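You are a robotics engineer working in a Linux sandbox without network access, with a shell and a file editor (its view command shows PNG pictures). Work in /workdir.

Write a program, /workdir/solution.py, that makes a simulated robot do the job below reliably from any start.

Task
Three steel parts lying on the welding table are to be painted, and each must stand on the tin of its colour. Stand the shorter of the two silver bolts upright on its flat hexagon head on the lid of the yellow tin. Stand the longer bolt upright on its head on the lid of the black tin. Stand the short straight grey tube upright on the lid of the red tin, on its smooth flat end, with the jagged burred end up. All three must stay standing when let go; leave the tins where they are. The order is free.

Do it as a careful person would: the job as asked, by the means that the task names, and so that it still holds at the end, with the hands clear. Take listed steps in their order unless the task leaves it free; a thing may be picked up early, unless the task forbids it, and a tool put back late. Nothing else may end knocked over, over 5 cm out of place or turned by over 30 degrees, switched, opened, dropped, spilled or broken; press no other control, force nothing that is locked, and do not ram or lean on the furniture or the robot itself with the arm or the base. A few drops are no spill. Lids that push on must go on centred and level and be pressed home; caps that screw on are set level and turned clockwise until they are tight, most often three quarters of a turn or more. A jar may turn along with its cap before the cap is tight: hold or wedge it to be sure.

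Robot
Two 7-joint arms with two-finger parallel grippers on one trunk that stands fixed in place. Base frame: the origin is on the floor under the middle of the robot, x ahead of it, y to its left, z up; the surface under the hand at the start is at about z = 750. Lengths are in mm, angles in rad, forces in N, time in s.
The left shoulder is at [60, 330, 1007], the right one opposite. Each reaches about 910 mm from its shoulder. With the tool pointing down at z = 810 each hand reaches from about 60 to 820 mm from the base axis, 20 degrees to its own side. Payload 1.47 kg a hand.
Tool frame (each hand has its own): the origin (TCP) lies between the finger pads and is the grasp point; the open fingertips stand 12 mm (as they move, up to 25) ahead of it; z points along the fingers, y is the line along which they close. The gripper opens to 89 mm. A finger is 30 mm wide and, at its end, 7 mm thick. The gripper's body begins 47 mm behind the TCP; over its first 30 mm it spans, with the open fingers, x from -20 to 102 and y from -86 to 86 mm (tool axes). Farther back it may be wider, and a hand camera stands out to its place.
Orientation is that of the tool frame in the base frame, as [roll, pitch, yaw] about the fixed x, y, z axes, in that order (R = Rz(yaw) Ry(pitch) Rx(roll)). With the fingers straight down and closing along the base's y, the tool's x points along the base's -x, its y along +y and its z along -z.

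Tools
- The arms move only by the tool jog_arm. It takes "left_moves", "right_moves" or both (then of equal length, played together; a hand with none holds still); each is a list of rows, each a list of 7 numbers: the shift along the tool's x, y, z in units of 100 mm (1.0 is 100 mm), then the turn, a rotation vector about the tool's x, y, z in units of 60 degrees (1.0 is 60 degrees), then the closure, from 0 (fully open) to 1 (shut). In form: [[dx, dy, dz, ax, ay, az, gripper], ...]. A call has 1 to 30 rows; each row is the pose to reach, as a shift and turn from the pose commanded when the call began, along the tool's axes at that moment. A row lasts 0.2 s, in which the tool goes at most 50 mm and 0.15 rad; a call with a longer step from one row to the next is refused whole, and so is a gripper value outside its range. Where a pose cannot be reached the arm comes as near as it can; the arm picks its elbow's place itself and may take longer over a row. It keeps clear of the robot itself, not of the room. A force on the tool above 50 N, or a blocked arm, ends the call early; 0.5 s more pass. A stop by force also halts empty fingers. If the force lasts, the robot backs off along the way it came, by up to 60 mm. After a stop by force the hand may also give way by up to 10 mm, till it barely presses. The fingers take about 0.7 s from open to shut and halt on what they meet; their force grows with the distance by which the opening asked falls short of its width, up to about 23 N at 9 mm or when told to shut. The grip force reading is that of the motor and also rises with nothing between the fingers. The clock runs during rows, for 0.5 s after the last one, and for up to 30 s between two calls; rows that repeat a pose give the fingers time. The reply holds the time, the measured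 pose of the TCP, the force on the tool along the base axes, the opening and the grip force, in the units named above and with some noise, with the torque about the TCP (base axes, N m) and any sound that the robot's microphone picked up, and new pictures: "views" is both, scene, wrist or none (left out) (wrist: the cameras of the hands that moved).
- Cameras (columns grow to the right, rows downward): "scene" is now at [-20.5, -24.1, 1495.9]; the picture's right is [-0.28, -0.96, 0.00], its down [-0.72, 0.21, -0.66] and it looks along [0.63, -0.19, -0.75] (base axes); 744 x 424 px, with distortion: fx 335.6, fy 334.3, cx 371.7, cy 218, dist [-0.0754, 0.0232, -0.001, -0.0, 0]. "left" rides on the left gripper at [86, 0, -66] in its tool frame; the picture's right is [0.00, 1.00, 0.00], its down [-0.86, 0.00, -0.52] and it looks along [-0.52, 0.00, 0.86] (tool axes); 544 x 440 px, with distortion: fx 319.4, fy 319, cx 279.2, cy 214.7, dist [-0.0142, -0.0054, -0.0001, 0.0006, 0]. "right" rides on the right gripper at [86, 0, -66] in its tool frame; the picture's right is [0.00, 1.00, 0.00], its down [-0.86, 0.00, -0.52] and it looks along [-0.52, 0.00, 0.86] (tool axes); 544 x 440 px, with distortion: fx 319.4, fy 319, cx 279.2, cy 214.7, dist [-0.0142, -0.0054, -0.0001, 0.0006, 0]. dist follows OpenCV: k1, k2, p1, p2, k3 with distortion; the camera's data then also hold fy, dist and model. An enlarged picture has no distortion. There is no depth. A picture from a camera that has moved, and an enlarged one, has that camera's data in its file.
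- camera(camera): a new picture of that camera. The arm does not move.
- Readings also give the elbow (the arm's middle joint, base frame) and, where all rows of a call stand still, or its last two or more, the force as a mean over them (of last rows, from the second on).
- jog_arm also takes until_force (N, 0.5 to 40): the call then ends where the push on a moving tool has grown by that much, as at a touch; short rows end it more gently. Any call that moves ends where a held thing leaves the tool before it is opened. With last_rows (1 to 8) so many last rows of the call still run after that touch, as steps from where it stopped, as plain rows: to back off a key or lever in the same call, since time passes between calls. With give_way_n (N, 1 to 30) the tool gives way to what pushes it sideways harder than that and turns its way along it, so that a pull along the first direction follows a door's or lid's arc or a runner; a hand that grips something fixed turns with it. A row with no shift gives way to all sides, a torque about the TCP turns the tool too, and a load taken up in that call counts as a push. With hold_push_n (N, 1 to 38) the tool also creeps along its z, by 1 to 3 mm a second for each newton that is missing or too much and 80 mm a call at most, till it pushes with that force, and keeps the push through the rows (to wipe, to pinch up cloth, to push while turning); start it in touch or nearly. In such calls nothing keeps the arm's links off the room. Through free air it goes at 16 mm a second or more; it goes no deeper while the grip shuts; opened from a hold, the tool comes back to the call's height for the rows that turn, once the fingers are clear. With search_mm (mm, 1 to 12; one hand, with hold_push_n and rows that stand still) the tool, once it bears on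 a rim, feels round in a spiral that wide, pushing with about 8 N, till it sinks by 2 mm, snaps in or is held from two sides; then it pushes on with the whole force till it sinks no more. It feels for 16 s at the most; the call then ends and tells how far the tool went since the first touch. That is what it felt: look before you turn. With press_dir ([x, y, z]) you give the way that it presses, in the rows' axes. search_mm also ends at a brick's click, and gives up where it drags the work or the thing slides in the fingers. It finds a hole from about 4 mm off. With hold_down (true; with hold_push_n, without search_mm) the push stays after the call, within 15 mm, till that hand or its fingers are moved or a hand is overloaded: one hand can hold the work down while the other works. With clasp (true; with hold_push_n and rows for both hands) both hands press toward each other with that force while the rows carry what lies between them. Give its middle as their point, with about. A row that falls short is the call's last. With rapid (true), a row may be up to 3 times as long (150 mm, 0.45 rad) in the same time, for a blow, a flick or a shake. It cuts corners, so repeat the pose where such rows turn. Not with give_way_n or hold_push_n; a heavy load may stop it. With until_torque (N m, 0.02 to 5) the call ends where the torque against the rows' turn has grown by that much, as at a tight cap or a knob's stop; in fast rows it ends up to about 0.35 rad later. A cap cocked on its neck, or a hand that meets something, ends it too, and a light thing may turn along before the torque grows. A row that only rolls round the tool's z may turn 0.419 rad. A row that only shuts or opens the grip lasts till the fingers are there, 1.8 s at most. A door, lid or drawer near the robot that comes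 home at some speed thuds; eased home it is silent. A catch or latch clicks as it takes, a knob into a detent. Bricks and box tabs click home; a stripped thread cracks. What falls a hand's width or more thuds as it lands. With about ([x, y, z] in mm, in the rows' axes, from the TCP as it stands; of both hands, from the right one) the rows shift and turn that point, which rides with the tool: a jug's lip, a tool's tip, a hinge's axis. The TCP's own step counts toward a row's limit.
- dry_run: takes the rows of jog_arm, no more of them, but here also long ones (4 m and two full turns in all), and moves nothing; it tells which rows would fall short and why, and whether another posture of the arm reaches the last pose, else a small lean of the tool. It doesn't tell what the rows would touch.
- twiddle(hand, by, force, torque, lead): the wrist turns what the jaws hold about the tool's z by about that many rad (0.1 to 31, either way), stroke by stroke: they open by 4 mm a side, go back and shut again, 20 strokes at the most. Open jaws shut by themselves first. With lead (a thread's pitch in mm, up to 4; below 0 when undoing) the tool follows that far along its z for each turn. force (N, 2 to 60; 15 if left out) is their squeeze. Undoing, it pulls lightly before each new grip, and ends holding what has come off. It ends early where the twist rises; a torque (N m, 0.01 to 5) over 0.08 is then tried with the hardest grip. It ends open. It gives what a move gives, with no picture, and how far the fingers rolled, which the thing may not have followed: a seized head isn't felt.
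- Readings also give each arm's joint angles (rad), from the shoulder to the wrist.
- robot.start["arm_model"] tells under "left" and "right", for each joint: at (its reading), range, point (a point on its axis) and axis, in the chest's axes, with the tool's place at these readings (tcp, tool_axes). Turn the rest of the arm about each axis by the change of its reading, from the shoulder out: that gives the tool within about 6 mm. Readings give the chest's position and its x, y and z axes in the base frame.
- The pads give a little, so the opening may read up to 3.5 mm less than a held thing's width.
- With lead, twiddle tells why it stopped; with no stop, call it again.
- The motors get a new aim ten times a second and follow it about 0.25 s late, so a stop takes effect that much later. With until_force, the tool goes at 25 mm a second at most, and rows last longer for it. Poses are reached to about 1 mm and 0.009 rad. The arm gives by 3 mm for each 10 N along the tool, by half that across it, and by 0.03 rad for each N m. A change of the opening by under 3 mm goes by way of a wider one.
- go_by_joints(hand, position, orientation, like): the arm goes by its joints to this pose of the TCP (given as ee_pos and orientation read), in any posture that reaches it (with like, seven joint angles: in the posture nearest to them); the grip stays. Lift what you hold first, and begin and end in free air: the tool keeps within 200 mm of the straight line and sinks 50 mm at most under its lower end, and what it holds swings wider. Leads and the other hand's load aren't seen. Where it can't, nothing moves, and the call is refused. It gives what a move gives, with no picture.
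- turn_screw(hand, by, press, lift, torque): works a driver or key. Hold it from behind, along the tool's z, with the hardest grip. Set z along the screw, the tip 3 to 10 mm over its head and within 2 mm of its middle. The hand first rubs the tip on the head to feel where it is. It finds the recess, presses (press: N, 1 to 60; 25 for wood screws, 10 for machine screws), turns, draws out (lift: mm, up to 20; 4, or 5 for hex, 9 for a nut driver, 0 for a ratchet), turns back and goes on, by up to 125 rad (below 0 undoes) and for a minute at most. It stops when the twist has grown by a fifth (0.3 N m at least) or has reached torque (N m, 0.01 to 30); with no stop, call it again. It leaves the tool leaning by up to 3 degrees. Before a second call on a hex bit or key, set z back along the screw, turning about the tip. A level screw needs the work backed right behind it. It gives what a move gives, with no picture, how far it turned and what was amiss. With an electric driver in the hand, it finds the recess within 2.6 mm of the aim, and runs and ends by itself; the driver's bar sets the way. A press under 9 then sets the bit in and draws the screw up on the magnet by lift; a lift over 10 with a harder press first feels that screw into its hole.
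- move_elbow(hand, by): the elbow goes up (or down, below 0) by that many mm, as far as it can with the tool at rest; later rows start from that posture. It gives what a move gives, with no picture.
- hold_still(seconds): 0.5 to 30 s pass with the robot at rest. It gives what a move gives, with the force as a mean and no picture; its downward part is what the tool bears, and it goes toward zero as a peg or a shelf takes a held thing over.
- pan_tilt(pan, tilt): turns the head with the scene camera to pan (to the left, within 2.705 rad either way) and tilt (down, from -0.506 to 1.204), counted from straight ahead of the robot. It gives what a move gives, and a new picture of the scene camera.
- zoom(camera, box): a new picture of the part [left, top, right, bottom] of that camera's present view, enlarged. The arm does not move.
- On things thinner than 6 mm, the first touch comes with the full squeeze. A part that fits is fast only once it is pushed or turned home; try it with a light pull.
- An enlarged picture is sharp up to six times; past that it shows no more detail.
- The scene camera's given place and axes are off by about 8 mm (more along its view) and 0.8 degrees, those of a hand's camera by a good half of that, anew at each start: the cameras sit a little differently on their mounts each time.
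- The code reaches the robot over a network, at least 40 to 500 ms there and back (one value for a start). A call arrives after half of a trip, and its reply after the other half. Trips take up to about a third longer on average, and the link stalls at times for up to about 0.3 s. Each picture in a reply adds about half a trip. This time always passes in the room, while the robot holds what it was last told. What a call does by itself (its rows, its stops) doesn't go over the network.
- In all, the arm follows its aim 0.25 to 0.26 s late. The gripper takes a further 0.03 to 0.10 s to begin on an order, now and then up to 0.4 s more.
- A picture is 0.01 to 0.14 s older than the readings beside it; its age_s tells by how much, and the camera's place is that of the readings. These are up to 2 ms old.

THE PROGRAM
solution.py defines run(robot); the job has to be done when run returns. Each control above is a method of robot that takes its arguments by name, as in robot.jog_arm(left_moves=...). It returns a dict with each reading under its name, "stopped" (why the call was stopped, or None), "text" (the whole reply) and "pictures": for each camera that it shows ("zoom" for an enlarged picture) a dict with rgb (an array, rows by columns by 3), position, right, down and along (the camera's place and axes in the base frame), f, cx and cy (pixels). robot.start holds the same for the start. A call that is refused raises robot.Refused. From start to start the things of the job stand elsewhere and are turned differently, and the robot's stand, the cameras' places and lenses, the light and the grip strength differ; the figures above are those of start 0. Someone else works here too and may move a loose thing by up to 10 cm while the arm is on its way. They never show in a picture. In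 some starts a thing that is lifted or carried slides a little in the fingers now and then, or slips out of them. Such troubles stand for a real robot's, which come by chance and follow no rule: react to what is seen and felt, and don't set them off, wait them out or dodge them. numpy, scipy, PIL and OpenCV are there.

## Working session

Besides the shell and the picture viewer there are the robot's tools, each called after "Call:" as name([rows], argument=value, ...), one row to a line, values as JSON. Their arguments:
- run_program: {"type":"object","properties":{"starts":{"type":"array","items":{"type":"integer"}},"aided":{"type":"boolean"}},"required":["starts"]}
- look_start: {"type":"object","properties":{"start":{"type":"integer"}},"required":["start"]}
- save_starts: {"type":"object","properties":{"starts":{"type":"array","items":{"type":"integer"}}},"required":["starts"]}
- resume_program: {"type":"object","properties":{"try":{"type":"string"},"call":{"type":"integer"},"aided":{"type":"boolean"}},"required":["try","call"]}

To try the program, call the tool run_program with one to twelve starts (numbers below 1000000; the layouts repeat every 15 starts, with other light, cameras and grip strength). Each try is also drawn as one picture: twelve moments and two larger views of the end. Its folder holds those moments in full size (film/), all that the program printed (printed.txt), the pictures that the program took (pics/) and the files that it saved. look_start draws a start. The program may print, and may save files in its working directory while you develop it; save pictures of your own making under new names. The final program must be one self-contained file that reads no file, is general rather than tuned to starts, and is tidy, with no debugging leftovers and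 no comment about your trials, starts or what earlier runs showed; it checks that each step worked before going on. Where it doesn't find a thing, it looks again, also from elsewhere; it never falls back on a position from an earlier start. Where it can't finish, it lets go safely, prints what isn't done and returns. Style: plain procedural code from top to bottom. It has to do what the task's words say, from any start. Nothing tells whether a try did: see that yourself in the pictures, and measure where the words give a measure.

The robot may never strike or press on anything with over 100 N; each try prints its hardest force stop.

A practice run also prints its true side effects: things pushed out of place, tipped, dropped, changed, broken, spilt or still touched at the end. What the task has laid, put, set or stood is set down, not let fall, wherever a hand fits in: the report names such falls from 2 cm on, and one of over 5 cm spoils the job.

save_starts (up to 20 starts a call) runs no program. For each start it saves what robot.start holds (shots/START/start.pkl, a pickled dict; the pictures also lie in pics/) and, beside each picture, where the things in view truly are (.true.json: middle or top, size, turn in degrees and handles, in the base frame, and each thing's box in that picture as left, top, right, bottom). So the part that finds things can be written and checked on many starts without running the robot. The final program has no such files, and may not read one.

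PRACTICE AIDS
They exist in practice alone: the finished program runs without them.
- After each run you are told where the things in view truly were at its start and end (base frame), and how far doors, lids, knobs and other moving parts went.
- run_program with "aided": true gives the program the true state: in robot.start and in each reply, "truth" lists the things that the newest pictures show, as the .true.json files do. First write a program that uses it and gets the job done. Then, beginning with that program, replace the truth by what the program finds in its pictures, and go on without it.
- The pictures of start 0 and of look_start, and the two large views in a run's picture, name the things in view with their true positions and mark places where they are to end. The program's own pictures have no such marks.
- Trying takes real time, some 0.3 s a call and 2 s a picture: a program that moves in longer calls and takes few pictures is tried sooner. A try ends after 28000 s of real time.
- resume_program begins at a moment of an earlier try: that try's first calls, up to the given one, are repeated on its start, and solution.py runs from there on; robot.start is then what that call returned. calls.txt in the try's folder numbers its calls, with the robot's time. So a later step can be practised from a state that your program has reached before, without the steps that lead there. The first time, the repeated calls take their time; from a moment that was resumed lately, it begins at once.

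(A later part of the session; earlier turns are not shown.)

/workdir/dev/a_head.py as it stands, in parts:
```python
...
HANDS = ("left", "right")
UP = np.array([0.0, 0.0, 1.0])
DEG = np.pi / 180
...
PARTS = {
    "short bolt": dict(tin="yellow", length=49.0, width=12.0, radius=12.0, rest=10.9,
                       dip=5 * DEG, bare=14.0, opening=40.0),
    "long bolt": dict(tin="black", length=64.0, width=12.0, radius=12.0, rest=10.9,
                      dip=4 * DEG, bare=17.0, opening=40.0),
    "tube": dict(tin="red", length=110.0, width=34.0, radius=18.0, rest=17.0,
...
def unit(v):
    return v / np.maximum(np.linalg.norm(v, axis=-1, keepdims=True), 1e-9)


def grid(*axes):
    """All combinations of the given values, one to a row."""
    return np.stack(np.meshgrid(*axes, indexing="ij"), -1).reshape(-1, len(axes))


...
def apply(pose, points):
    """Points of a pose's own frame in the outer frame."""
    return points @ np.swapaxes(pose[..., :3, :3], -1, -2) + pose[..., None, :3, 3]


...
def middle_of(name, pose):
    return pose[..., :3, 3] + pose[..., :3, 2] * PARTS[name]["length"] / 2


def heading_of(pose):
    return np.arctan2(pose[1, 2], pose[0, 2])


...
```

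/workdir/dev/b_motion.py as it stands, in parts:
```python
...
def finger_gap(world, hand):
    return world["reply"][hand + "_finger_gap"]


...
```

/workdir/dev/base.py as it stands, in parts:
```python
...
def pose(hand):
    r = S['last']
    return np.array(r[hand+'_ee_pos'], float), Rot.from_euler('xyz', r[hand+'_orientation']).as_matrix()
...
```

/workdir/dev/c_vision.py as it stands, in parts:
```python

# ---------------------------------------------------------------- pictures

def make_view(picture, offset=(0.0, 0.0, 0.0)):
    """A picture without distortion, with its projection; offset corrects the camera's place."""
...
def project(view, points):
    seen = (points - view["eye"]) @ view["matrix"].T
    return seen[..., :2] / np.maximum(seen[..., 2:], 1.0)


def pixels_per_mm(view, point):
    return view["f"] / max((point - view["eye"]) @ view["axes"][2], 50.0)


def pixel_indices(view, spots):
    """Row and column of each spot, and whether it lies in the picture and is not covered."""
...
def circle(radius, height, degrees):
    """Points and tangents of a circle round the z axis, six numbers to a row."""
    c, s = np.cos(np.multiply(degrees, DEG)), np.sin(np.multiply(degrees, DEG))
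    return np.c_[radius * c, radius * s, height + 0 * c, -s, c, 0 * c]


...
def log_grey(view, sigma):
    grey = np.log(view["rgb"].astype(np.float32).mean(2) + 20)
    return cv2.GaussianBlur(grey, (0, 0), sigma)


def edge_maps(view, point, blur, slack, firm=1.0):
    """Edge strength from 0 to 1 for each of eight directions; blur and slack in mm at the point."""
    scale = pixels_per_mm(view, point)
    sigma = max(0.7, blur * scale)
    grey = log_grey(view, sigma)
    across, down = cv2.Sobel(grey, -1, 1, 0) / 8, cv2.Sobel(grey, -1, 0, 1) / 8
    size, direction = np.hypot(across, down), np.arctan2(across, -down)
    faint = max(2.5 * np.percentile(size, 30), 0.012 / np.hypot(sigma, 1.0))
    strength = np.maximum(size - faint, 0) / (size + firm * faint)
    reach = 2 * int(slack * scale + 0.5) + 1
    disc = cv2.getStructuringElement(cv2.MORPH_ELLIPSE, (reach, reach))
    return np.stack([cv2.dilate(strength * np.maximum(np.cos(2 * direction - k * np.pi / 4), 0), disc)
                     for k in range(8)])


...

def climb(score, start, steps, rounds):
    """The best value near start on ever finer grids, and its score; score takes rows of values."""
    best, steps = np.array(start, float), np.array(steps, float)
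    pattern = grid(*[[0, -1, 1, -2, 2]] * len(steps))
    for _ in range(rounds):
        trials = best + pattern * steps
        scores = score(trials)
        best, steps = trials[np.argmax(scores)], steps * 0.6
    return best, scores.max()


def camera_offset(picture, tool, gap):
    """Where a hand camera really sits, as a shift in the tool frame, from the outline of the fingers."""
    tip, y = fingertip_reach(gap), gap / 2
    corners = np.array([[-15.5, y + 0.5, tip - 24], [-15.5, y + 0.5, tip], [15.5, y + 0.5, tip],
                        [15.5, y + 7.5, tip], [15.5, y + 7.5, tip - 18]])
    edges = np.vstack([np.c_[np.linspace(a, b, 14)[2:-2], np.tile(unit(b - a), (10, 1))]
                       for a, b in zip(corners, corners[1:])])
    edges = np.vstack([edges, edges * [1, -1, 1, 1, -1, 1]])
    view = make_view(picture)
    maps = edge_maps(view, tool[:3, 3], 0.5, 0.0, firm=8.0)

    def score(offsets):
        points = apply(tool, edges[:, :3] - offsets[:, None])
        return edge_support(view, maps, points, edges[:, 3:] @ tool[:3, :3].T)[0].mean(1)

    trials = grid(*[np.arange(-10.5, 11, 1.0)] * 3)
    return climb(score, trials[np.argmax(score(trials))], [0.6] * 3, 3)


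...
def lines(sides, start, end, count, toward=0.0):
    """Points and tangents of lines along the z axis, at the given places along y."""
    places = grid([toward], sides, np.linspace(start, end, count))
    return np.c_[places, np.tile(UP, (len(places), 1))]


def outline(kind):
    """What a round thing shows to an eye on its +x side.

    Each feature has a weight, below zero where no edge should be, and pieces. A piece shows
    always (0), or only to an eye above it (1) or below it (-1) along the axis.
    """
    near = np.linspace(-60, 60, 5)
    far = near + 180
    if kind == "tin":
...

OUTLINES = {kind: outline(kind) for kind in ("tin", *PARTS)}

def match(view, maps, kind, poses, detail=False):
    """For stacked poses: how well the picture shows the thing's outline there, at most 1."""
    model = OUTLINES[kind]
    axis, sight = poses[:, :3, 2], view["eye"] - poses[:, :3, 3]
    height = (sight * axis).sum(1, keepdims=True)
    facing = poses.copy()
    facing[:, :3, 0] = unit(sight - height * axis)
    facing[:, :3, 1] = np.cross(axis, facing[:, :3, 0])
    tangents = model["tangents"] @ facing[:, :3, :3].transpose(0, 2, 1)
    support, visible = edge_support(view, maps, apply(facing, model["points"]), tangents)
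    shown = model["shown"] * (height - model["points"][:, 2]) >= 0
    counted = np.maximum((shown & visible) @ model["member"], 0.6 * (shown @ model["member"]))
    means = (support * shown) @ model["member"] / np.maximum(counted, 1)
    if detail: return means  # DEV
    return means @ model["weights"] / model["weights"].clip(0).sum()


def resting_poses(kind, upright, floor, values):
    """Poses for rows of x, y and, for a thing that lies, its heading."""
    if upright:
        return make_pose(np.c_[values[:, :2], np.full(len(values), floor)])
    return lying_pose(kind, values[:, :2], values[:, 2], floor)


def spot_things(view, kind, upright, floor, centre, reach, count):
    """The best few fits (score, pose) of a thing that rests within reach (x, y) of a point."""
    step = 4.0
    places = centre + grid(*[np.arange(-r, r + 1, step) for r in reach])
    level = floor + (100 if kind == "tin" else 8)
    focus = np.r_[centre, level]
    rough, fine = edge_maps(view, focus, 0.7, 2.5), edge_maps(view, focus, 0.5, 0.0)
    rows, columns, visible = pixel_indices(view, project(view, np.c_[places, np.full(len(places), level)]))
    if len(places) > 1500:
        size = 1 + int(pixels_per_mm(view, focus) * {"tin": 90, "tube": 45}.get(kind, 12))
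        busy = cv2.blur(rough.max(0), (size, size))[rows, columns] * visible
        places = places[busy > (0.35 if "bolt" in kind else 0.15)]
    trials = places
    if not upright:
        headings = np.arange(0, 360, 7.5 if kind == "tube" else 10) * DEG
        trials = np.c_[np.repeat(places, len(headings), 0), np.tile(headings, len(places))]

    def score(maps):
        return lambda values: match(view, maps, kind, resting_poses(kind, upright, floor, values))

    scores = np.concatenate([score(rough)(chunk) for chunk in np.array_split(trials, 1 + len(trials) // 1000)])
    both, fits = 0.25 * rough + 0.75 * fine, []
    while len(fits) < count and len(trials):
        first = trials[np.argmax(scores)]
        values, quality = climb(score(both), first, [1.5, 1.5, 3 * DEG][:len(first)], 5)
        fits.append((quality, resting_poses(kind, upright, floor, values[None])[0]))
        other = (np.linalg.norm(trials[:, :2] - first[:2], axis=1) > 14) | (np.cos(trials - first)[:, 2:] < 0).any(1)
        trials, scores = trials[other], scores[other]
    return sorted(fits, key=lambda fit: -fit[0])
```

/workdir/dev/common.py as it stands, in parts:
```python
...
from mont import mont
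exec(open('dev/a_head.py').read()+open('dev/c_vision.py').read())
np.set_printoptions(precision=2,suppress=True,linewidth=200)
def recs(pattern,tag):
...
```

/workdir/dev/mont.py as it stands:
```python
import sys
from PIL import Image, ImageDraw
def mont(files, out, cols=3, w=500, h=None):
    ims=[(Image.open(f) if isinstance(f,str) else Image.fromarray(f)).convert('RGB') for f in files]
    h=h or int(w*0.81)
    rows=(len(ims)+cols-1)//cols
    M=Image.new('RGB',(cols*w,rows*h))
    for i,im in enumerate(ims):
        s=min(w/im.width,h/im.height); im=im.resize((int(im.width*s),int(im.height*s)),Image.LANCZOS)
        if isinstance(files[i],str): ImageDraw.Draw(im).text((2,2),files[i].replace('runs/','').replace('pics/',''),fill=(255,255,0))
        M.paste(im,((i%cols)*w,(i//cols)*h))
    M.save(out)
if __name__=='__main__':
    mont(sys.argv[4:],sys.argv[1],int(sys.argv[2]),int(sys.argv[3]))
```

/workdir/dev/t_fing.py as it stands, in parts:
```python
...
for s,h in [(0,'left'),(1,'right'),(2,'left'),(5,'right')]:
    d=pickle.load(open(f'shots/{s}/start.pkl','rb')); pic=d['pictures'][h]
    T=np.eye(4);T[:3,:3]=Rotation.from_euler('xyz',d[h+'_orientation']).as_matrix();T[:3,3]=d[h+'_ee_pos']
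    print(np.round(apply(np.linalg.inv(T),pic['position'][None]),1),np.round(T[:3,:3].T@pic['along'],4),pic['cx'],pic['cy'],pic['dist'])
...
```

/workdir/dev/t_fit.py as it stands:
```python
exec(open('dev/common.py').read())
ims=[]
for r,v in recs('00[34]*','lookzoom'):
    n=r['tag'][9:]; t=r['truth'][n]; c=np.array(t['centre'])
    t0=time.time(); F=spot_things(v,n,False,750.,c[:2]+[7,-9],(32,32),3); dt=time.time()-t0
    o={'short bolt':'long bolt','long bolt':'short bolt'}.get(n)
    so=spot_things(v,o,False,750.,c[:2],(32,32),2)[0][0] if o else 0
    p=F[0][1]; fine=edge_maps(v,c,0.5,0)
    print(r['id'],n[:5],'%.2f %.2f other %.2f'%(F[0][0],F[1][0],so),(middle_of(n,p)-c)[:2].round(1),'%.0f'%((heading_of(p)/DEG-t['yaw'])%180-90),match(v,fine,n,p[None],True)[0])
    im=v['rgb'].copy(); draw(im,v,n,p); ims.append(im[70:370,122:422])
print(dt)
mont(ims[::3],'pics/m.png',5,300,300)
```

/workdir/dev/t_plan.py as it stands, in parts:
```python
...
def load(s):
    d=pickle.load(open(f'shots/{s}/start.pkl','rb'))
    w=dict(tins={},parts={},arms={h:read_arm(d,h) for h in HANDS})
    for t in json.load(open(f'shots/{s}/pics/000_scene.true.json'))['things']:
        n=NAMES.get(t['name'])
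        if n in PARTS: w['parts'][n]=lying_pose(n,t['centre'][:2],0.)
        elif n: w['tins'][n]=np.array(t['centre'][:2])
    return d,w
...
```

View /workdir/pics/m.png

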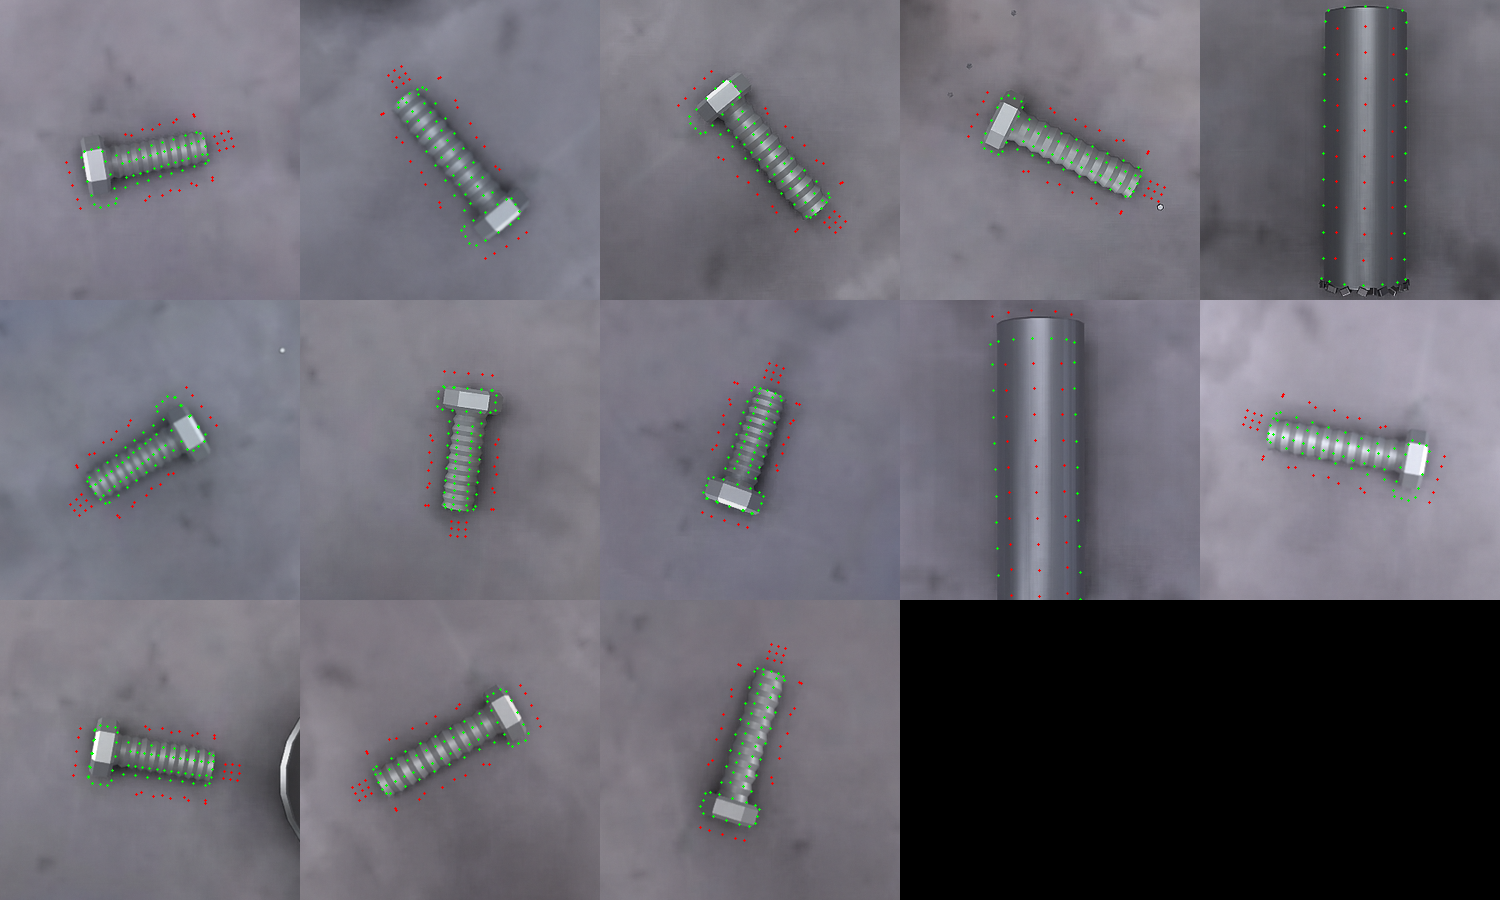

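```bash
cd /workdir; python3 - <<'EOF'
s=open('dev/c_vision.py').read()
i=s.index('def edge_maps'); j=s.index('def climb')
s=s[:i]+'''def edge_maps(view, point, slacks, firm=1.0):
    """Strength of sharp edges from 0 to 1, in eight directions for each slack (mm at the point)."""
    scale = pixels_per_mm(view, point)
    sigma = max(0.7, 0.4 * scale)
    slopes = []
    for blur in (sigma, 3 * sigma + 1):
        grey = log_grey(view, blur)
        slopes.append((cv2.Sobel(grey, -1, 1, 0) / 8, cv2.Sobel(grey, -1, 0, 1) / 8))
    (across, down), soft = slopes
    faint = max(2.0 * np.percentile(np.hypot(across - soft[0], down - soft[1]), 40), 0.004)
    direction, maps = np.arctan2(across, -down), []
    for angle in np.arange(8) * np.pi / 8:
        c, s = float(np.cos(angle)), float(np.sin(angle))
        size = np.maximum(np.abs(across * s - down * c) - 0.7 * np.abs(soft[0] * s - soft[1] * c) - faint, 0)
        maps.append(np.float32(size / (size + 2 * firm * faint) * np.maximum(np.cos(2 * (direction - angle)), 0)))
    sizes = [2 * int(slack * scale + 0.5) + 1 for slack in slacks]
    return np.stack([cv2.dilate(layer, cv2.getStructuringElement(cv2.MORPH_ELLIPSE, (size, size)))
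                     for size in sizes for layer in maps])


def edge_support(view, maps, points, tangents, slack_index=0):
    """How strong an edge the picture has at each point along its tangent, and whether it is in view."""
    spots = project(view, points)
    way = project(view, points + tangents) - spots
    bins = np.rint(np.arctan2(way[..., 1], way[..., 0]) * 8 / np.pi).astype(int) % 8
    rows, columns, visible = pixel_indices(view, spots)
    return maps[bins + 8 * slack_index, rows, columns] * visible, visible


'''+s[j:]
s=s.replace("edge_maps(view, tool[:3, 3], 0.5, 0.0, firm=8.0)","edge_maps(view, tool[:3, 3], [0.0], firm=4.0)")
i=s.index('def outline'); j=s.index('OUTLINES =')
s=s[:i]+'''def crosswise(samples):
    return np.c_[samples[:, :3], np.tile([0, 1, 0], (len(samples), 1))]


def jagged(height):
    """Edges that run across a tube's rim, as those of burrs do."""
    rim = circle(17.3, height, np.linspace(-60, 60, 7))
    return np.vstack([np.c_[rim[:, :3], rim[:, 3:] * slant + UP] for slant in (-0.6, 0, 0.6)])


def outline(kind):
    """The edges that a round thing shows to an eye on its +x side.

    A feature has a weight (below zero where there should be no edge), is exact or loose in
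    its place, and is made of pieces that show always, or only from above or below along the axis.
    """
    exact, loose, always, above, below = 0, 1, 0, 1, -1
    near = np.linspace(-60, 60, 5)
    far = near + 180
    if kind == "tin":
        around = np.arange(0, 360, 15)
        features = [
            (2, exact, [(circle(34.8, 100, around), always), (circle(36.6, 100, around + 7), always)]),
            (1, exact, [(circle(43, 100, around), always)]),
            (1, exact, [(lines([-41.5, 41.5], 8, 80, 6), always), (circle(43, 2, near), always),
                        (circle(43, 90, near), always)]),
            (-1, exact, [(circle(30, 100, around), always)]),
            (-1, exact, [(circle(41.5, z, near), always) for z in (15, 25, 75)])]
    elif kind == "tube":
        features = [
            (2, exact, [(lines([-16.7, 16.7], 3, 100, 10), always)]),
            (1.5, exact, [(circle(17, 0, near), always), (circle(17, 0, far), below)]),
            (2, loose, [(jagged(108), always)]),
            (-1, loose, [(jagged(2)[np.arange(21) % 7 % 6 > 0], always)]),
            (-2, loose, [(circle(17, z, [-35, 35]), always) for z in range(9, 100, 10)]),
            (-1, exact, [(circle(17, -7, near), above), (circle(17, -7, far), below),
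                         (lines([-16.7, 16.7], -14, -8, 2), always),
                         (circle(18, 118, near), below), (circle(18, 118, far), above)])]
    else:
        end = PARTS[kind]["length"]
        wide = np.array([-65, -50, -25, 0, 25, 50, 65])
        features = [
            (0.7, exact, [(lines([-6.6, 6.6], 14, end - 1, 8), always)]),
            (2, loose, [(circle(6.6, z, [-45, 0, 45]), always) for z in np.linspace(16, end - 2, 8)]),
            (0.7, exact, [(lines([-11.8, 11.8], 2, 8, 3), always)]),
            (1.5, exact, [(circle(11.2, 0.3, wide), always), (circle(11.2, 0.3, far), below),
                          (circle(11.2, 9, wide), always)]),
            (0.7, exact, [(circle(6.6, end, near), always), (circle(6.6, end, far), above)]),
            (-0.7, exact, [(circle(11.2, z, [-20, 20]), always) for z in (4, 5, 6.5)]),
            (-1.5, loose, [(crosswise(lines([-9.5, 9.5], 22, end, 8)), always)]),
            (-0.5, exact, [(lines([-13, 13], 22, end, 4), always)]),
            (-1, loose, [(circle(6, end + beyond, side[1:4]), seen)
                         for beyond in (6, 10) for side, seen in ((near, below), (far, above))]),
            (-0.7, loose, [(circle(11, -6, near), above), (circle(11, -6, far), below)])]
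    rows = np.vstack([np.c_[samples, np.tile([seen, slack, k], (len(samples), 1))]
                      for k, (_, slack, pieces) in enumerate(features) for samples, seen in pieces])
    return dict(points=rows[:, :3], tangents=rows[:, 3:6], shown=rows[:, 6], slack=rows[:, 7].astype(int),
                member=np.eye(len(features))[rows[:, 8].astype(int)],
                weights=np.array([feature[0] for feature in features]))


'''+s[j:]
s=s.replace('apply(facing, model["points"]), tangents)','apply(facing, model["points"]), tangents, model["slack"])')
s=s.replace("rough, fine = edge_maps(view, focus, 0.7, 2.5), edge_maps(view, focus, 0.5, 0.0)","""sharp, near, loose = np.split(edge_maps(view, focus, [0.3, 0.9, 2.0]), 3)
    rough, fine = np.vstack([loose, loose]), np.vstack([0.5 * sharp + 0.35 * near + 0.15 * loose, loose])""")
s=s.replace("both, fits = 0.25 * rough + 0.75 * fine, []","fits = []").replace("climb(score(both)","climb(score(fine)").replace("rough.max(0)","loose.max(0)")
s=s.replace("    trials = places\n","    trials = places\n    global FINE; FINE = fine  # DEV\n")
open('dev/c_vision.py','w').write(s)
s=open('dev/t_fit.py').read()
s=s.replace("fine=edge_maps(v,c,0.5,0)","fine=FINE")
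open('dev/t_fit.py','w').write(s)
EOF
python3 dev/t_fit.py
```

```text
003_start0:7 short 0.63 0.38 other 0.42 [-1.5  1.5] -0 [0.68 0.79 0.38 0.82 0.73 0.11 0.02 0.12 0.26 0.15]
003_start0:14 short 0.63 0.40 other 0.55 [0.9 1.4] -1 [0.69 0.87 0.68 0.83 0.71 0.1  0.12 0.23 0.41 0.21]
003_start0:21 tube 0.69 0.59 other 0.00 [-0.4  0.7] 0 [0.69 0.85 0.84 0.5  0.   0.03]
003_start0:28 long  0.60 0.42 other 0.47 [-0.8 -0.4] 0 [0.58 0.63 0.51 0.78 0.65 0.13 0.01 0.04 0.08 0.09]
003_start0:35 long  0.62 0.42 other 0.48 [0.5 0.1] -1 [0.76 0.64 0.53 0.77 0.78 0.18 0.04 0.08 0.11 0.11]
003_start0:40 long  0.60 0.36 other 0.50 [0.3 0.4] 0 [0.72 0.66 0.59 0.78 0.77 0.18 0.12 0.05 0.18 0.09]
004_start12:7 long  0.63 0.45 other 0.54 [-1.1  2. ] -0 [0.69 0.8  0.62 0.8  0.82 0.16 0.06 0.05 0.42 0.12]
004_start12:12 long  0.60 0.44 other 0.52 [-1.6  1.5] -0 [0.64 0.77 0.71 0.78 0.91 0.19 0.13 0.13 0.44 0.12]
004_start12:18 long  0.65 0.45 other 0.49 [0.  0.2] -8 [0.7  0.76 0.56 0.76 0.76 0.18 0.07 0.03 0.05 0.18]
004_start12:25 long  0.61 0.48 other 0.52 [ 1.3 -0. ] -6 [0.8  0.72 0.63 0.75 0.9  0.35 0.04 0.13 0.34 0.06]
004_start12:32 tube 0.73 0.63 other 0.00 [0.5 1.2] -0 [0.78 0.9  0.92 0.59 0.02 0.06]
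004_start12:34 tube 0.74 0.62 other 0.00 [1.3 0.2] -0 [0.78 0.88 0.91 0.58 0.   0.03]
004_start12:36 tube 0.72 0.61 other 0.00 [ 0.8 -0.5] 0 [0.74 0.89 0.92 0.6  0.   0.1 ]
004_start12:38 tube 0.74 0.63 other 0.00 [ 1.2 -0.4] -1 [0.8  0.92 0.89 0.65 0.   0.06]
004_start12:40 tube 0.72 0.61 other 0.00 [ 0.7 -0.6] -0 [0.72 0.91 0.91 0.62 0.   0.06]
004_start12:42 short 0.60 0.39 other 0.49 [0.6 0.6] -0 [0.6  0.7  0.46 0.8  0.83 0.24 0.06 0.04 0.25 0.08]
004_start12:47 short 0.62 0.38 other 0.53 [ 1.3 -0.1] -0 [0.76 0.72 0.52 0.84 0.74 0.14 0.06 0.09 0.28 0.19]
004_start12:53 short 0.58 0.39 other 0.51 [-0.3  1.5] 10 [0.79 0.82 0.6  0.75 0.87 0.33 0.26 0.22 0.15 0.28]
004_start12:59 short 0.62 0.41 other 0.55 [0.3 2.4] 8 [0.76 0.75 0.65 0.8  0.84 0.14 0.08 0.13 0.37 0.18]
004_start3:7 long  0.67 0.42 other 0.54 [0.2 0.2] -1 [0.68 0.78 0.68 0.83 0.87 0.18 0.12 0.07 0.19 0.09]
004_start3:14 long  0.54 0.38 other 0.45 [0.3 0.8] -1 [0.76 0.51 0.62 0.81 0.82 0.13 0.19 0.16 0.16 0.23]
004_start3:21 short 0.65 0.39 other 0.53 [-0.4  1.3] -0 [0.72 0.79 0.64 0.85 0.85 0.18 0.18 0.13 0.14 0.24]
004_start3:28 short 0.54 0.36 other 0.53 [-7.4  9.5] -3 [0.69 0.86 0.59 0.84 0.7  0.1  0.23 0.16 0.61 0.3 ]
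004_start3:35 tube 0.54 0.52 other 0.00 [-5.2 11. ] 1 [0.66 0.86 0.51 0.56 0.   0.11]
004_start3:41 tube 0.55 0.49 other 0.00 [10.8  8.8] 1 [0.74 0.85 0.57 0.57 0.   0.3 ]
004_start4:7 short 0.67 0.38 other 0.53 [ 0.5 -0.2] -1 [0.7  0.82 0.54 0.81 0.84 0.17 0.05 0.07 0.18 0.21]
004_start4:14 short 0.66 0.38 other 0.54 [ 0.1 -0.7] -1 [0.7  0.89 0.62 0.81 0.81 0.21 0.07 0.22 0.24 0.28]
004_start4:21 long  0.62 0.42 other 0.49 [-1.  0.] -1 [0.69 0.69 0.5  0.71 0.81 0.18 0.05 0.07 0.11 0.07]
004_start4:28 long  0.57 0.38 other 0.40 [-0.6  0.5] 0 [0.71 0.63 0.67 0.73 0.78 0.21 0.08 0.1  0.14 0.3 ]
004_start4:35 tube 0.73 0.63 other 0.00 [-0.6  0.2] -1 [0.77 0.81 0.91 0.51 0.   0.06]
004_start9:7 short 0.63 0.38 other 0.37 [ 0.5 -1.8] 1 [0.66 0.83 0.5  0.84 0.9  0.21 0.08 0.1  0.36 0.19]
004_start9:13 short 0.61 0.41 other 0.60 [ 0.3 -1.3] -8 [0.7  0.85 0.45 0.85 0.93 0.18 0.19 0.13 0.46 0.15]
004_start9:19 short 0.65 0.43 other 0.55 [-0.7 -2. ] -8 [0.72 0.84 0.61 0.8  0.85 0.21 0.07 0.22 0.35 0.11]
004_start9:26 long  0.61 0.44 other 0.51 [ 0.9 -1.3] 1 [0.64 0.78 0.59 0.75 0.88 0.22 0.12 0.09 0.34 0.08]
004_start9:31 long  0.62 0.41 other 0.53 [ 1.  -0.5] 1 [0.66 0.8  0.39 0.81 0.86 0.2  0.12 0.08 0.21 0.14]
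004_start9:36 long  0.64 0.41 other 0.56 [0.3 1. ] 0 [0.66 0.8  0.54 0.85 0.69 0.05 0.04 0.11 0.39 0.14]
004_start9:43 long  0.60 0.37 other 0.44 [1.6 0. ] -0 [0.77 0.65 0.69 0.78 0.79 0.1  0.14 0.12 0.23 0.19]
004_start9:48 long  0.60 0.38 other 0.45 [-1.5  0.4] 1 [0.8  0.71 0.74 0.8  0.84 0.32 0.19 0.12 0.18 0.22]
004_start9:54 tube 0.73 0.61 other 0.00 [ 0.3 -0.6] 1 [0.74 0.86 0.9  0.46 0.   0.07]
0.2348024845123291
```

```bash
cd /workdir; cat > dev/t_cal.py <<'EOF'
exec(open('dev/common.py').read())
D=[];ims=[]
for s in range(20):
    d=pickle.load(open(f'shots/{s}/start.pkl','rb'))
    for h in HANDS:
        T=np.eye(4);T[:3,:3]=Rotation.from_euler('xyz',d[h+'_orientation']).as_matrix();T[:3,3]=d[h+'_ee_pos']
        o,m=camera_offset(d['pictures'][h],T,d[h+'_finger_gap'])
        v=make_view(d['pictures'][h],T[:3,:3]@o)
        im=(255*(v['rgb']/255.)**0.7).astype(np.uint8)
        for sg in (1,-1):
            P=np.array([[-15.5,45,-12],[-15.5,45,12],[15.5,45,12],[15.5,52,12],[15.5,52,-6]])*[1,sg,1]
            cv2.polylines(im,[np.round(project(v,apply(T,P))).astype(np.int32)],False,(0,255,0),1)
        cv2.putText(im,f'{s} {h} {o} {m:.2f}',(150,290),0,0.4,(255,255,0))
        D.append((m-(s==3),im[270:]))
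D.sort(key=lambda x:x[0]); print(np.array([d[0] for d in D]))
mont([d[1] for d in D[:8]],'pics/m.png',2,700,220)
EOF
python3 dev/t_cal.py
```

```text
[-0.67 -0.3   0.55  0.59  0.6   0.62  0.62  0.62  0.62  0.62  0.63  0.63  0.64  0.64  0.66  0.66  0.67  0.67  0.67  0.68  0.69  0.69  0.69  0.7   0.7   0.7   0.7   0.7   0.7   0.7   0.71  0.71  0.72
  0.72  0.72  0.72  0.72  0.73  0.73  0.76]
```

View /workdir/pics/m.png

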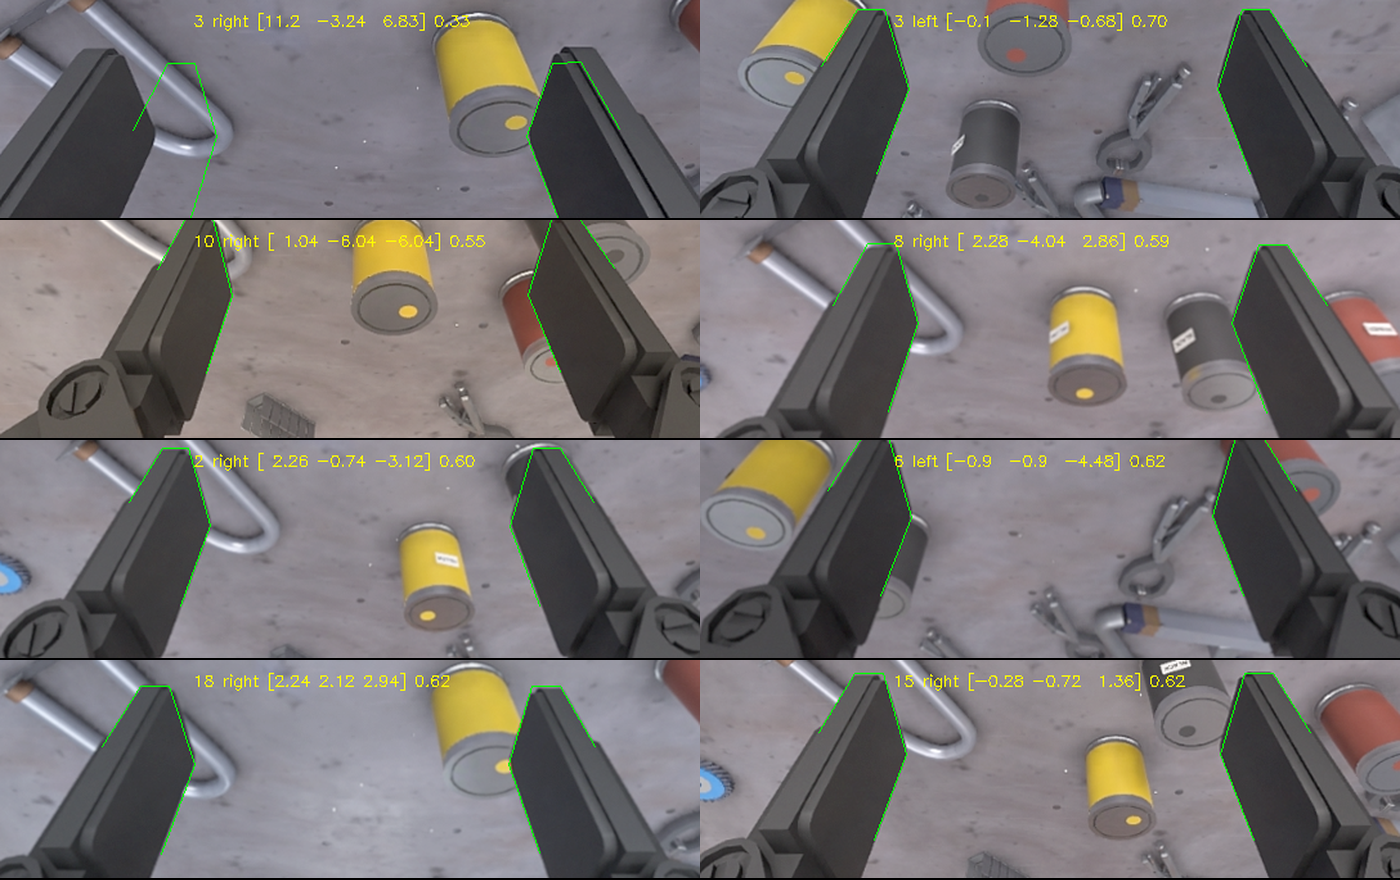

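```bash
cd /workdir; python3 - <<'EOF'
s=open('dev/c_vision.py').read()
s=s.replace("    trials = grid(*[np.arange(-10.5, 11, 1.0)] * 3)\n","""    across = np.arange(-13, 14.0)
    trials = grid(across, across, np.arange(-28, 29, 2.0)) @ view["axes"] @ tool[:3, :3]
""")
s=s.replace("for slant in (-0.6, 0, 0.6)])","for slant in (-0.8, 0.8)])").replace("rim = circle(17.3, height, np.linspace(-60, 60, 7))","rim = circle(17.3, height, np.linspace(-50, 50, 7))")
s=s.replace("(-1, loose, [(jagged(2)[np.arange(21) % 7 % 6 > 0], always)]),","(-1.5, loose, [(jagged(2), always)]),")
s=s.replace("max(2.0 * np.percentile(np.hypot(across - soft[0], down - soft[1]), 40), 0.004)","max(2.5 * np.percentile(np.hypot(across - soft[0], down - soft[1]), 40), 0.005)")
s=s.replace('''def resting_poses''','''def thread_share(view, name, pose):
    """The share of the fine shading along a bolt's shank that repeats with this bolt's thread."""
    end = PARTS[name]["length"]
    shares = (np.arange(80) + 0.5) / 80
    sight = view["eye"] - pose[:3, 3]
    toward = unit(sight - (sight @ pose[:3, 2]) * pose[:3, 2])
    around = circle(6.5, 0, [-35, -18, 0, 18, 35])[:, :2] @ [toward, np.cross(pose[:3, 2], toward)]
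    spots = project(view, apply(pose, (9 + shares * (end - 9))[:, None] * UP) + around[:, None])
    shading = cv2.remap(log_grey(view, 0.5), spots.astype(np.float32), None, cv2.INTER_LINEAR).mean(0)
    ripple = np.diff(shading) * np.hanning(79) * pixel_indices(view, spots[2, 1:])[2]
    power = np.abs(np.fft.rfft(ripple)[4:18]) ** 2
    return power[5:8].sum() / (power.sum() + 0.01)


def resting_poses''')
open('dev/c_vision.py','w').write(s)
EOF
cat > dev/t_fit.py <<'EOF'
exec(open('dev/common.py').read())
O={}
for r,v in recs('00[34]*',sys.argv[1]):
  for n in ([r['tag'].split(' ',1)[1]] if r['cam']!='scene' else PARTS):
    t=r['truth'][n]; c=np.array(t['centre'])
    F=spot_things(v,n,False,750.,c[:2]+[7,-9],(40,40),3); p=F[0][1]; det=match(v,FINE,n,p[None],True)[0]
    o={'short bolt':'long bolt','long bolt':'short bolt'}.get(n)
    so=spot_things(v,o,False,750.,c[:2],(32,32),2)[0] if o else (0,)
    O.setdefault(n,[]).append([F[0][0],F[0][0]-F[1][0],F[0][0]-so[0],thread_share(v,n,p) if o else 0,thread_share(v,o,so[1]) if o else 0,np.linalg.norm((middle_of(n,p)-c)[:2]),abs((heading_of(p)/DEG-t['yaw'])%180-90),*det])
for n,a in O.items():
    a=np.array(a); print(n,len(a),'score margin2 marginO thr thrO err ang'); print(' min',a.min(0),'\n med',np.median(a,0),'\n max',a.max(0))
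EOF
for t in lookzoom 'look ' 'first wide' 'first mid'; do echo "== $t"; python3 dev/t_fit.py "$t"; done
cat > dev/t_wide.py <<'EOF'
exec(open('dev/common.py').read())
for r,v in recs('00[34]*','first wide'):
  for n in ['tin',*PARTS]:
    t0=time.time(); F=spot_things(v,n,n=='tin',750.,np.array([600,0.]),(400,500),8)
    print(r['id'],n[:5],'%.1fs'%(time.time()-t0),[(round(float(s),2),*np.round(p[:2,3]).astype(int).tolist(),)+((round(float(thread_share(v,n,p)),2),) if 'bolt' in n else ()) for s,p in F[:5]])
EOF
python3 dev/t_wide.py
```

```text
== lookzoom
short bolt 13 score margin2 marginO thr thrO err ang
 min [0.59 0.19 0.   0.98 0.01 0.69 0.   0.6  0.67 0.34 0.71 0.7  0.08 0.02 0.02 0.08 0.04] 
 med [0.64 0.24 0.12 0.99 0.01 1.52 1.71 0.68 0.79 0.56 0.78 0.83 0.17 0.06 0.08 0.19 0.13] 
 max [ 0.68  0.29  0.26  1.    0.04  2.41 10.22  0.78  0.87  0.64  0.84  0.93  0.29  0.2   0.18  0.39  0.2 ]
tube 10 score margin2 marginO thr thrO err ang
 min [0.64 0.15 0.64 0.   0.   0.55 0.   0.55 0.77 0.84 0.37 0.   0.01] 
 med [0.68 0.18 0.68 0.   0.   1.11 0.41 0.7  0.82 0.9  0.41 0.   0.03] 
 max [0.73 0.21 0.73 0.   0.   3.57 0.82 0.75 0.88 0.92 0.46 0.02 0.05]
long bolt 16 score margin2 marginO thr thrO err ang
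 min [0.55 0.14 0.1  0.77 0.   0.33 0.   0.54 0.48 0.39 0.69 0.58 0.09 0.01 0.01 0.01 0.01] 
 med [0.61 0.18 0.12 0.99 0.   1.08 0.56 0.66 0.67 0.54 0.74 0.8  0.17 0.06 0.05 0.12 0.06] 
 max [0.68 0.23 0.17 1.   0.04 2.35 8.08 0.77 0.8  0.7  0.8  0.9  0.31 0.16 0.11 0.38 0.16]
== look 
short bolt 13 score margin2 marginO thr thrO err ang
 min [ 0.31  0.03 -0.06  0.91  0.01  0.33  0.43  0.45  0.34  0.37  0.52  0.29  0.13  0.02  0.1   0.07  0.05] 
 med [0.41 0.1  0.05 0.95 0.02 1.68 6.74 0.51 0.57 0.48 0.66 0.6  0.26 0.1  0.16 0.26 0.32] 
 max [ 0.53  0.18  0.11  0.99  0.06  5.28 11.63  0.72  0.7   0.66  0.76  0.84  0.43  0.18  0.36  0.37  0.49]
tube 10 score margin2 marginO thr thrO err ang
 min [0.58 0.07 0.58 0.   0.   0.51 0.   0.66 0.71 0.64 0.41 0.   0.01] 
 med [0.62 0.14 0.62 0.   0.   1.35 0.09 0.78 0.79 0.75 0.45 0.   0.04] 
 max [0.66 0.18 0.66 0.   0.   3.31 0.65 0.84 0.83 0.82 0.53 0.   0.08]
long bolt 16 score margin2 marginO thr thrO err ang
 min [0.36 0.04 0.03 0.67 0.   0.2  0.   0.35 0.24 0.25 0.5  0.25 0.17 0.02 0.12 0.12 0.06] 
 med [0.41 0.08 0.07 0.99 0.01 1.65 1.68 0.58 0.58 0.5  0.6  0.56 0.29 0.07 0.17 0.2  0.19] 
 max [0.49 0.13 0.14 0.99 0.22 7.5  8.2  0.71 0.7  0.69 0.73 0.82 0.41 0.18 0.24 0.42 0.38]
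== first wide
short bolt 5 score margin2 marginO thr thrO err ang
 min [ 0.27  0.   -0.04  0.07  0.01  6.18 23.69  0.26  0.28  0.23  0.09  0.55  0.    0.    0.11  0.    0.01] 
 med [ 0.29  0.02 -0.01  0.16  0.13 19.87 26.94  0.32  0.39  0.36  0.12  0.71  0.04  0.02  0.18  0.    0.19] 
 max [ 0.31  0.04  0.01  0.21  0.38 24.85 28.16  0.34  0.44  0.41  0.14  0.76  0.07  0.04  0.19  0.02  0.29]
long bolt 5 score margin2 marginO thr thrO err ang
 min [ 0.25  0.   -0.07  0.2   0.01  6.77  0.59  0.32  0.15  0.37  0.09  0.15  0.05  0.02  0.12  0.    0.  ] 
 med [ 0.28  0.02 -0.05  0.77  0.07 20.28  4.    0.52  0.29  0.39  0.32  0.73  0.1   0.04  0.23  0.01  0.2 ] 
 max [ 0.33  0.11 -0.02  0.92  0.49 35.38 20.72  0.75  0.41  0.47  0.68  0.86  0.44  0.08  0.27  0.03  0.64]
tube 5 score margin2 marginO thr thrO err ang
 min [0.45 0.   0.45 0.   0.   8.59 0.   0.64 0.6  0.37 0.26 0.   0.11] 
 med [ 0.49  0.04  0.49  0.    0.   18.41  0.26  0.7   0.69  0.42  0.28  0.    0.17] 
 max [ 0.51  0.08  0.51  0.    0.   34.54  0.72  0.71  0.71  0.5   0.31  0.    0.19]
== first mid
short bolt 5 score margin2 marginO thr thrO err ang
 min [ 0.36  0.02 -0.04  0.9   0.02  9.48  0.39  0.4   0.6   0.39  0.54  0.53  0.22  0.03  0.08  0.1   0.44] 
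 med [ 0.42  0.1   0.03  0.96  0.03 14.71  1.08  0.58  0.71  0.46  0.57  0.58  0.26  0.13  0.12  0.13  0.77] 
 max [ 0.49  0.14  0.07  0.98  0.06 31.89  1.76  0.65  0.83  0.62  0.59  0.88  0.35  0.16  0.15  0.37  0.81]
long bolt 5 score margin2 marginO thr thrO err ang
 min [ 0.48  0.05 -0.12  0.99  0.    8.13  0.13  0.67  0.82  0.5   0.54  0.68  0.23  0.08  0.09  0.03  0.71] 
 med [ 0.52  0.15  0.01  0.99  0.   16.55  0.39  0.77  0.85  0.66  0.63  0.72  0.31  0.12  0.1   0.11  0.74] 
 max [ 0.6   0.18  0.09  1.    0.   34.    1.59  0.84  0.89  0.77  0.66  0.84  0.47  0.22  0.16  0.13  0.84]
tube 5 score margin2 marginO thr thrO err ang
 min [0.48 0.09 0.48 0.   0.   8.4  0.39 0.71 0.   0.52 0.   0.   0.02] 
 med [ 0.6   0.14  0.6   0.    0.   17.37  0.39  0.81  0.56  0.81  0.31  0.    0.18] 
 max [ 0.66  0.21  0.66  0.    0.   34.6   1.08  0.83  0.79  0.89  0.45  0.    0.19]
003_start0:4 tin 0.4s [(0.54, 677, -69), (0.47, 757, 172), (0.46, 857, -134), (0.44, 749, 170), (0.44, 850, -135)]
003_start0:4 short 3.5s [(0.48, 953, 149, 0.05), (0.42, 1020, 134, 0.17), (0.42, 815, 315, 0.09), (0.41, 1007, 171, 0.06), (0.37, 998, 171, 0.01)]
003_start0:4 long  3.7s [(0.42, 1012, 172, 0.03), (0.41, 938, 147, 0.03), (0.41, 769, 315, 0.23), (0.37, 784, 318, 0.01), (0.36, 817, 320, 0.22)]
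003_start0:4 tube 7.9s [(0.5, 511, 147), (0.45, 403, 148), (0.38, 495, 149), (0.35, 769, 216), (0.33, 960, 275)]
004_start12:4 tin 0.3s [(0.61, 803, -63), (0.57, 669, 273), (0.55, 795, -61), (0.51, 627, -122), (0.35, 699, -54)]
004_start12:4 short 3.8s [(0.47, 845, 233, 0.07), (0.46, 982, 314, 0.01), (0.4, 844, -33, 0.1), (0.4, 947, 249, 0.05), (0.36, 909, 261, 0.01)]
004_start12:4 long  4.0s [(0.41, 831, 227, 0.02), (0.39, 961, 252, 0.16), (0.39, 909, 257, 0.02), (0.38, 939, 247, 0.05), (0.38, 843, 232, 0.03)]
004_start12:4 tube 7.5s [(0.49, 388, 226), (0.46, 275, 224), (0.41, 943, 270), (0.4, 722, 353), (0.38, 692, 329)]
004_start3:4 tin 0.4s [(0.55, 862, 108), (0.54, 665, -60), (0.48, 612, 172), (0.46, 853, 108), (0.36, 579, -54)]
004_start3:4 short 3.7s [(0.41, 865, 80, 0.21), (0.38, 911, 85, 0.11), (0.37, 819, 316, 0.21), (0.37, 898, 145, 0.12), (0.36, 545, -54, 0.56)]
004_start3:4 long  4.1s [(0.4, 773, 313, 0.28), (0.36, 947, 267, 0.04), (0.35, 632, 124, 0.49), (0.34, 853, 80, 0.11), (0.33, 807, 318, 0.08)]
004_start3:4 tube 8.3s [(0.46, 512, 136), (0.37, 403, 140), (0.36, 313, 173), (0.36, 495, 131), (0.35, 586, -454)]
004_start4:4 tin 0.3s [(0.55, 811, 212), (0.54, 679, 169), (0.53, 907, -151), (0.4, 898, -149), (0.34, 787, 206)]
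004_start4:4 short 3.3s [(0.39, 845, 257, 0.19), (0.38, 845, 387, 0.27), (0.38, 857, 192, 0.08), (0.37, 868, 375, 0.02), (0.36, 880, 370, 0.27)]
004_start4:4 long  3.3s [(0.4, 837, 368, 0.05), (0.37, 895, 357, 0.04), (0.36, 884, 374, 0.01), (0.36, 870, 372, 0.09), (0.34, 944, 364, 0.04)]
004_start4:4 tube 7.4s [(0.45, 461, 189), (0.44, 570, 190), (0.42, 877, 277), (0.38, 875, -295), (0.38, 813, 256)]
004_start9:4 tin 0.4s [(0.53, 545, -146), (0.47, 502, 114), (0.46, 800, -138), (0.45, 809, -140), (0.33, 474, -128)]
004_start9:4 short 3.8s [(0.45, 935, 187, 0.04), (0.43, 846, 175, 0.05), (0.41, 685, 347, 0.26), (0.39, 917, 177, 0.02), (0.37, 915, 159, 0.12)]
004_start9:4 long  3.7s [(0.4, 835, 171, 0.07), (0.38, 928, 185, 0.02), (0.37, 971, 198, 0.03), (0.36, 905, 196, 0.06), (0.35, 684, 336, 0.02)]
004_start9:4 tube 7.7s [(0.51, 408, 164), (0.47, 296, 163), (0.41, 938, 204), (0.37, 395, 159), (0.36, 966, 228)]
```

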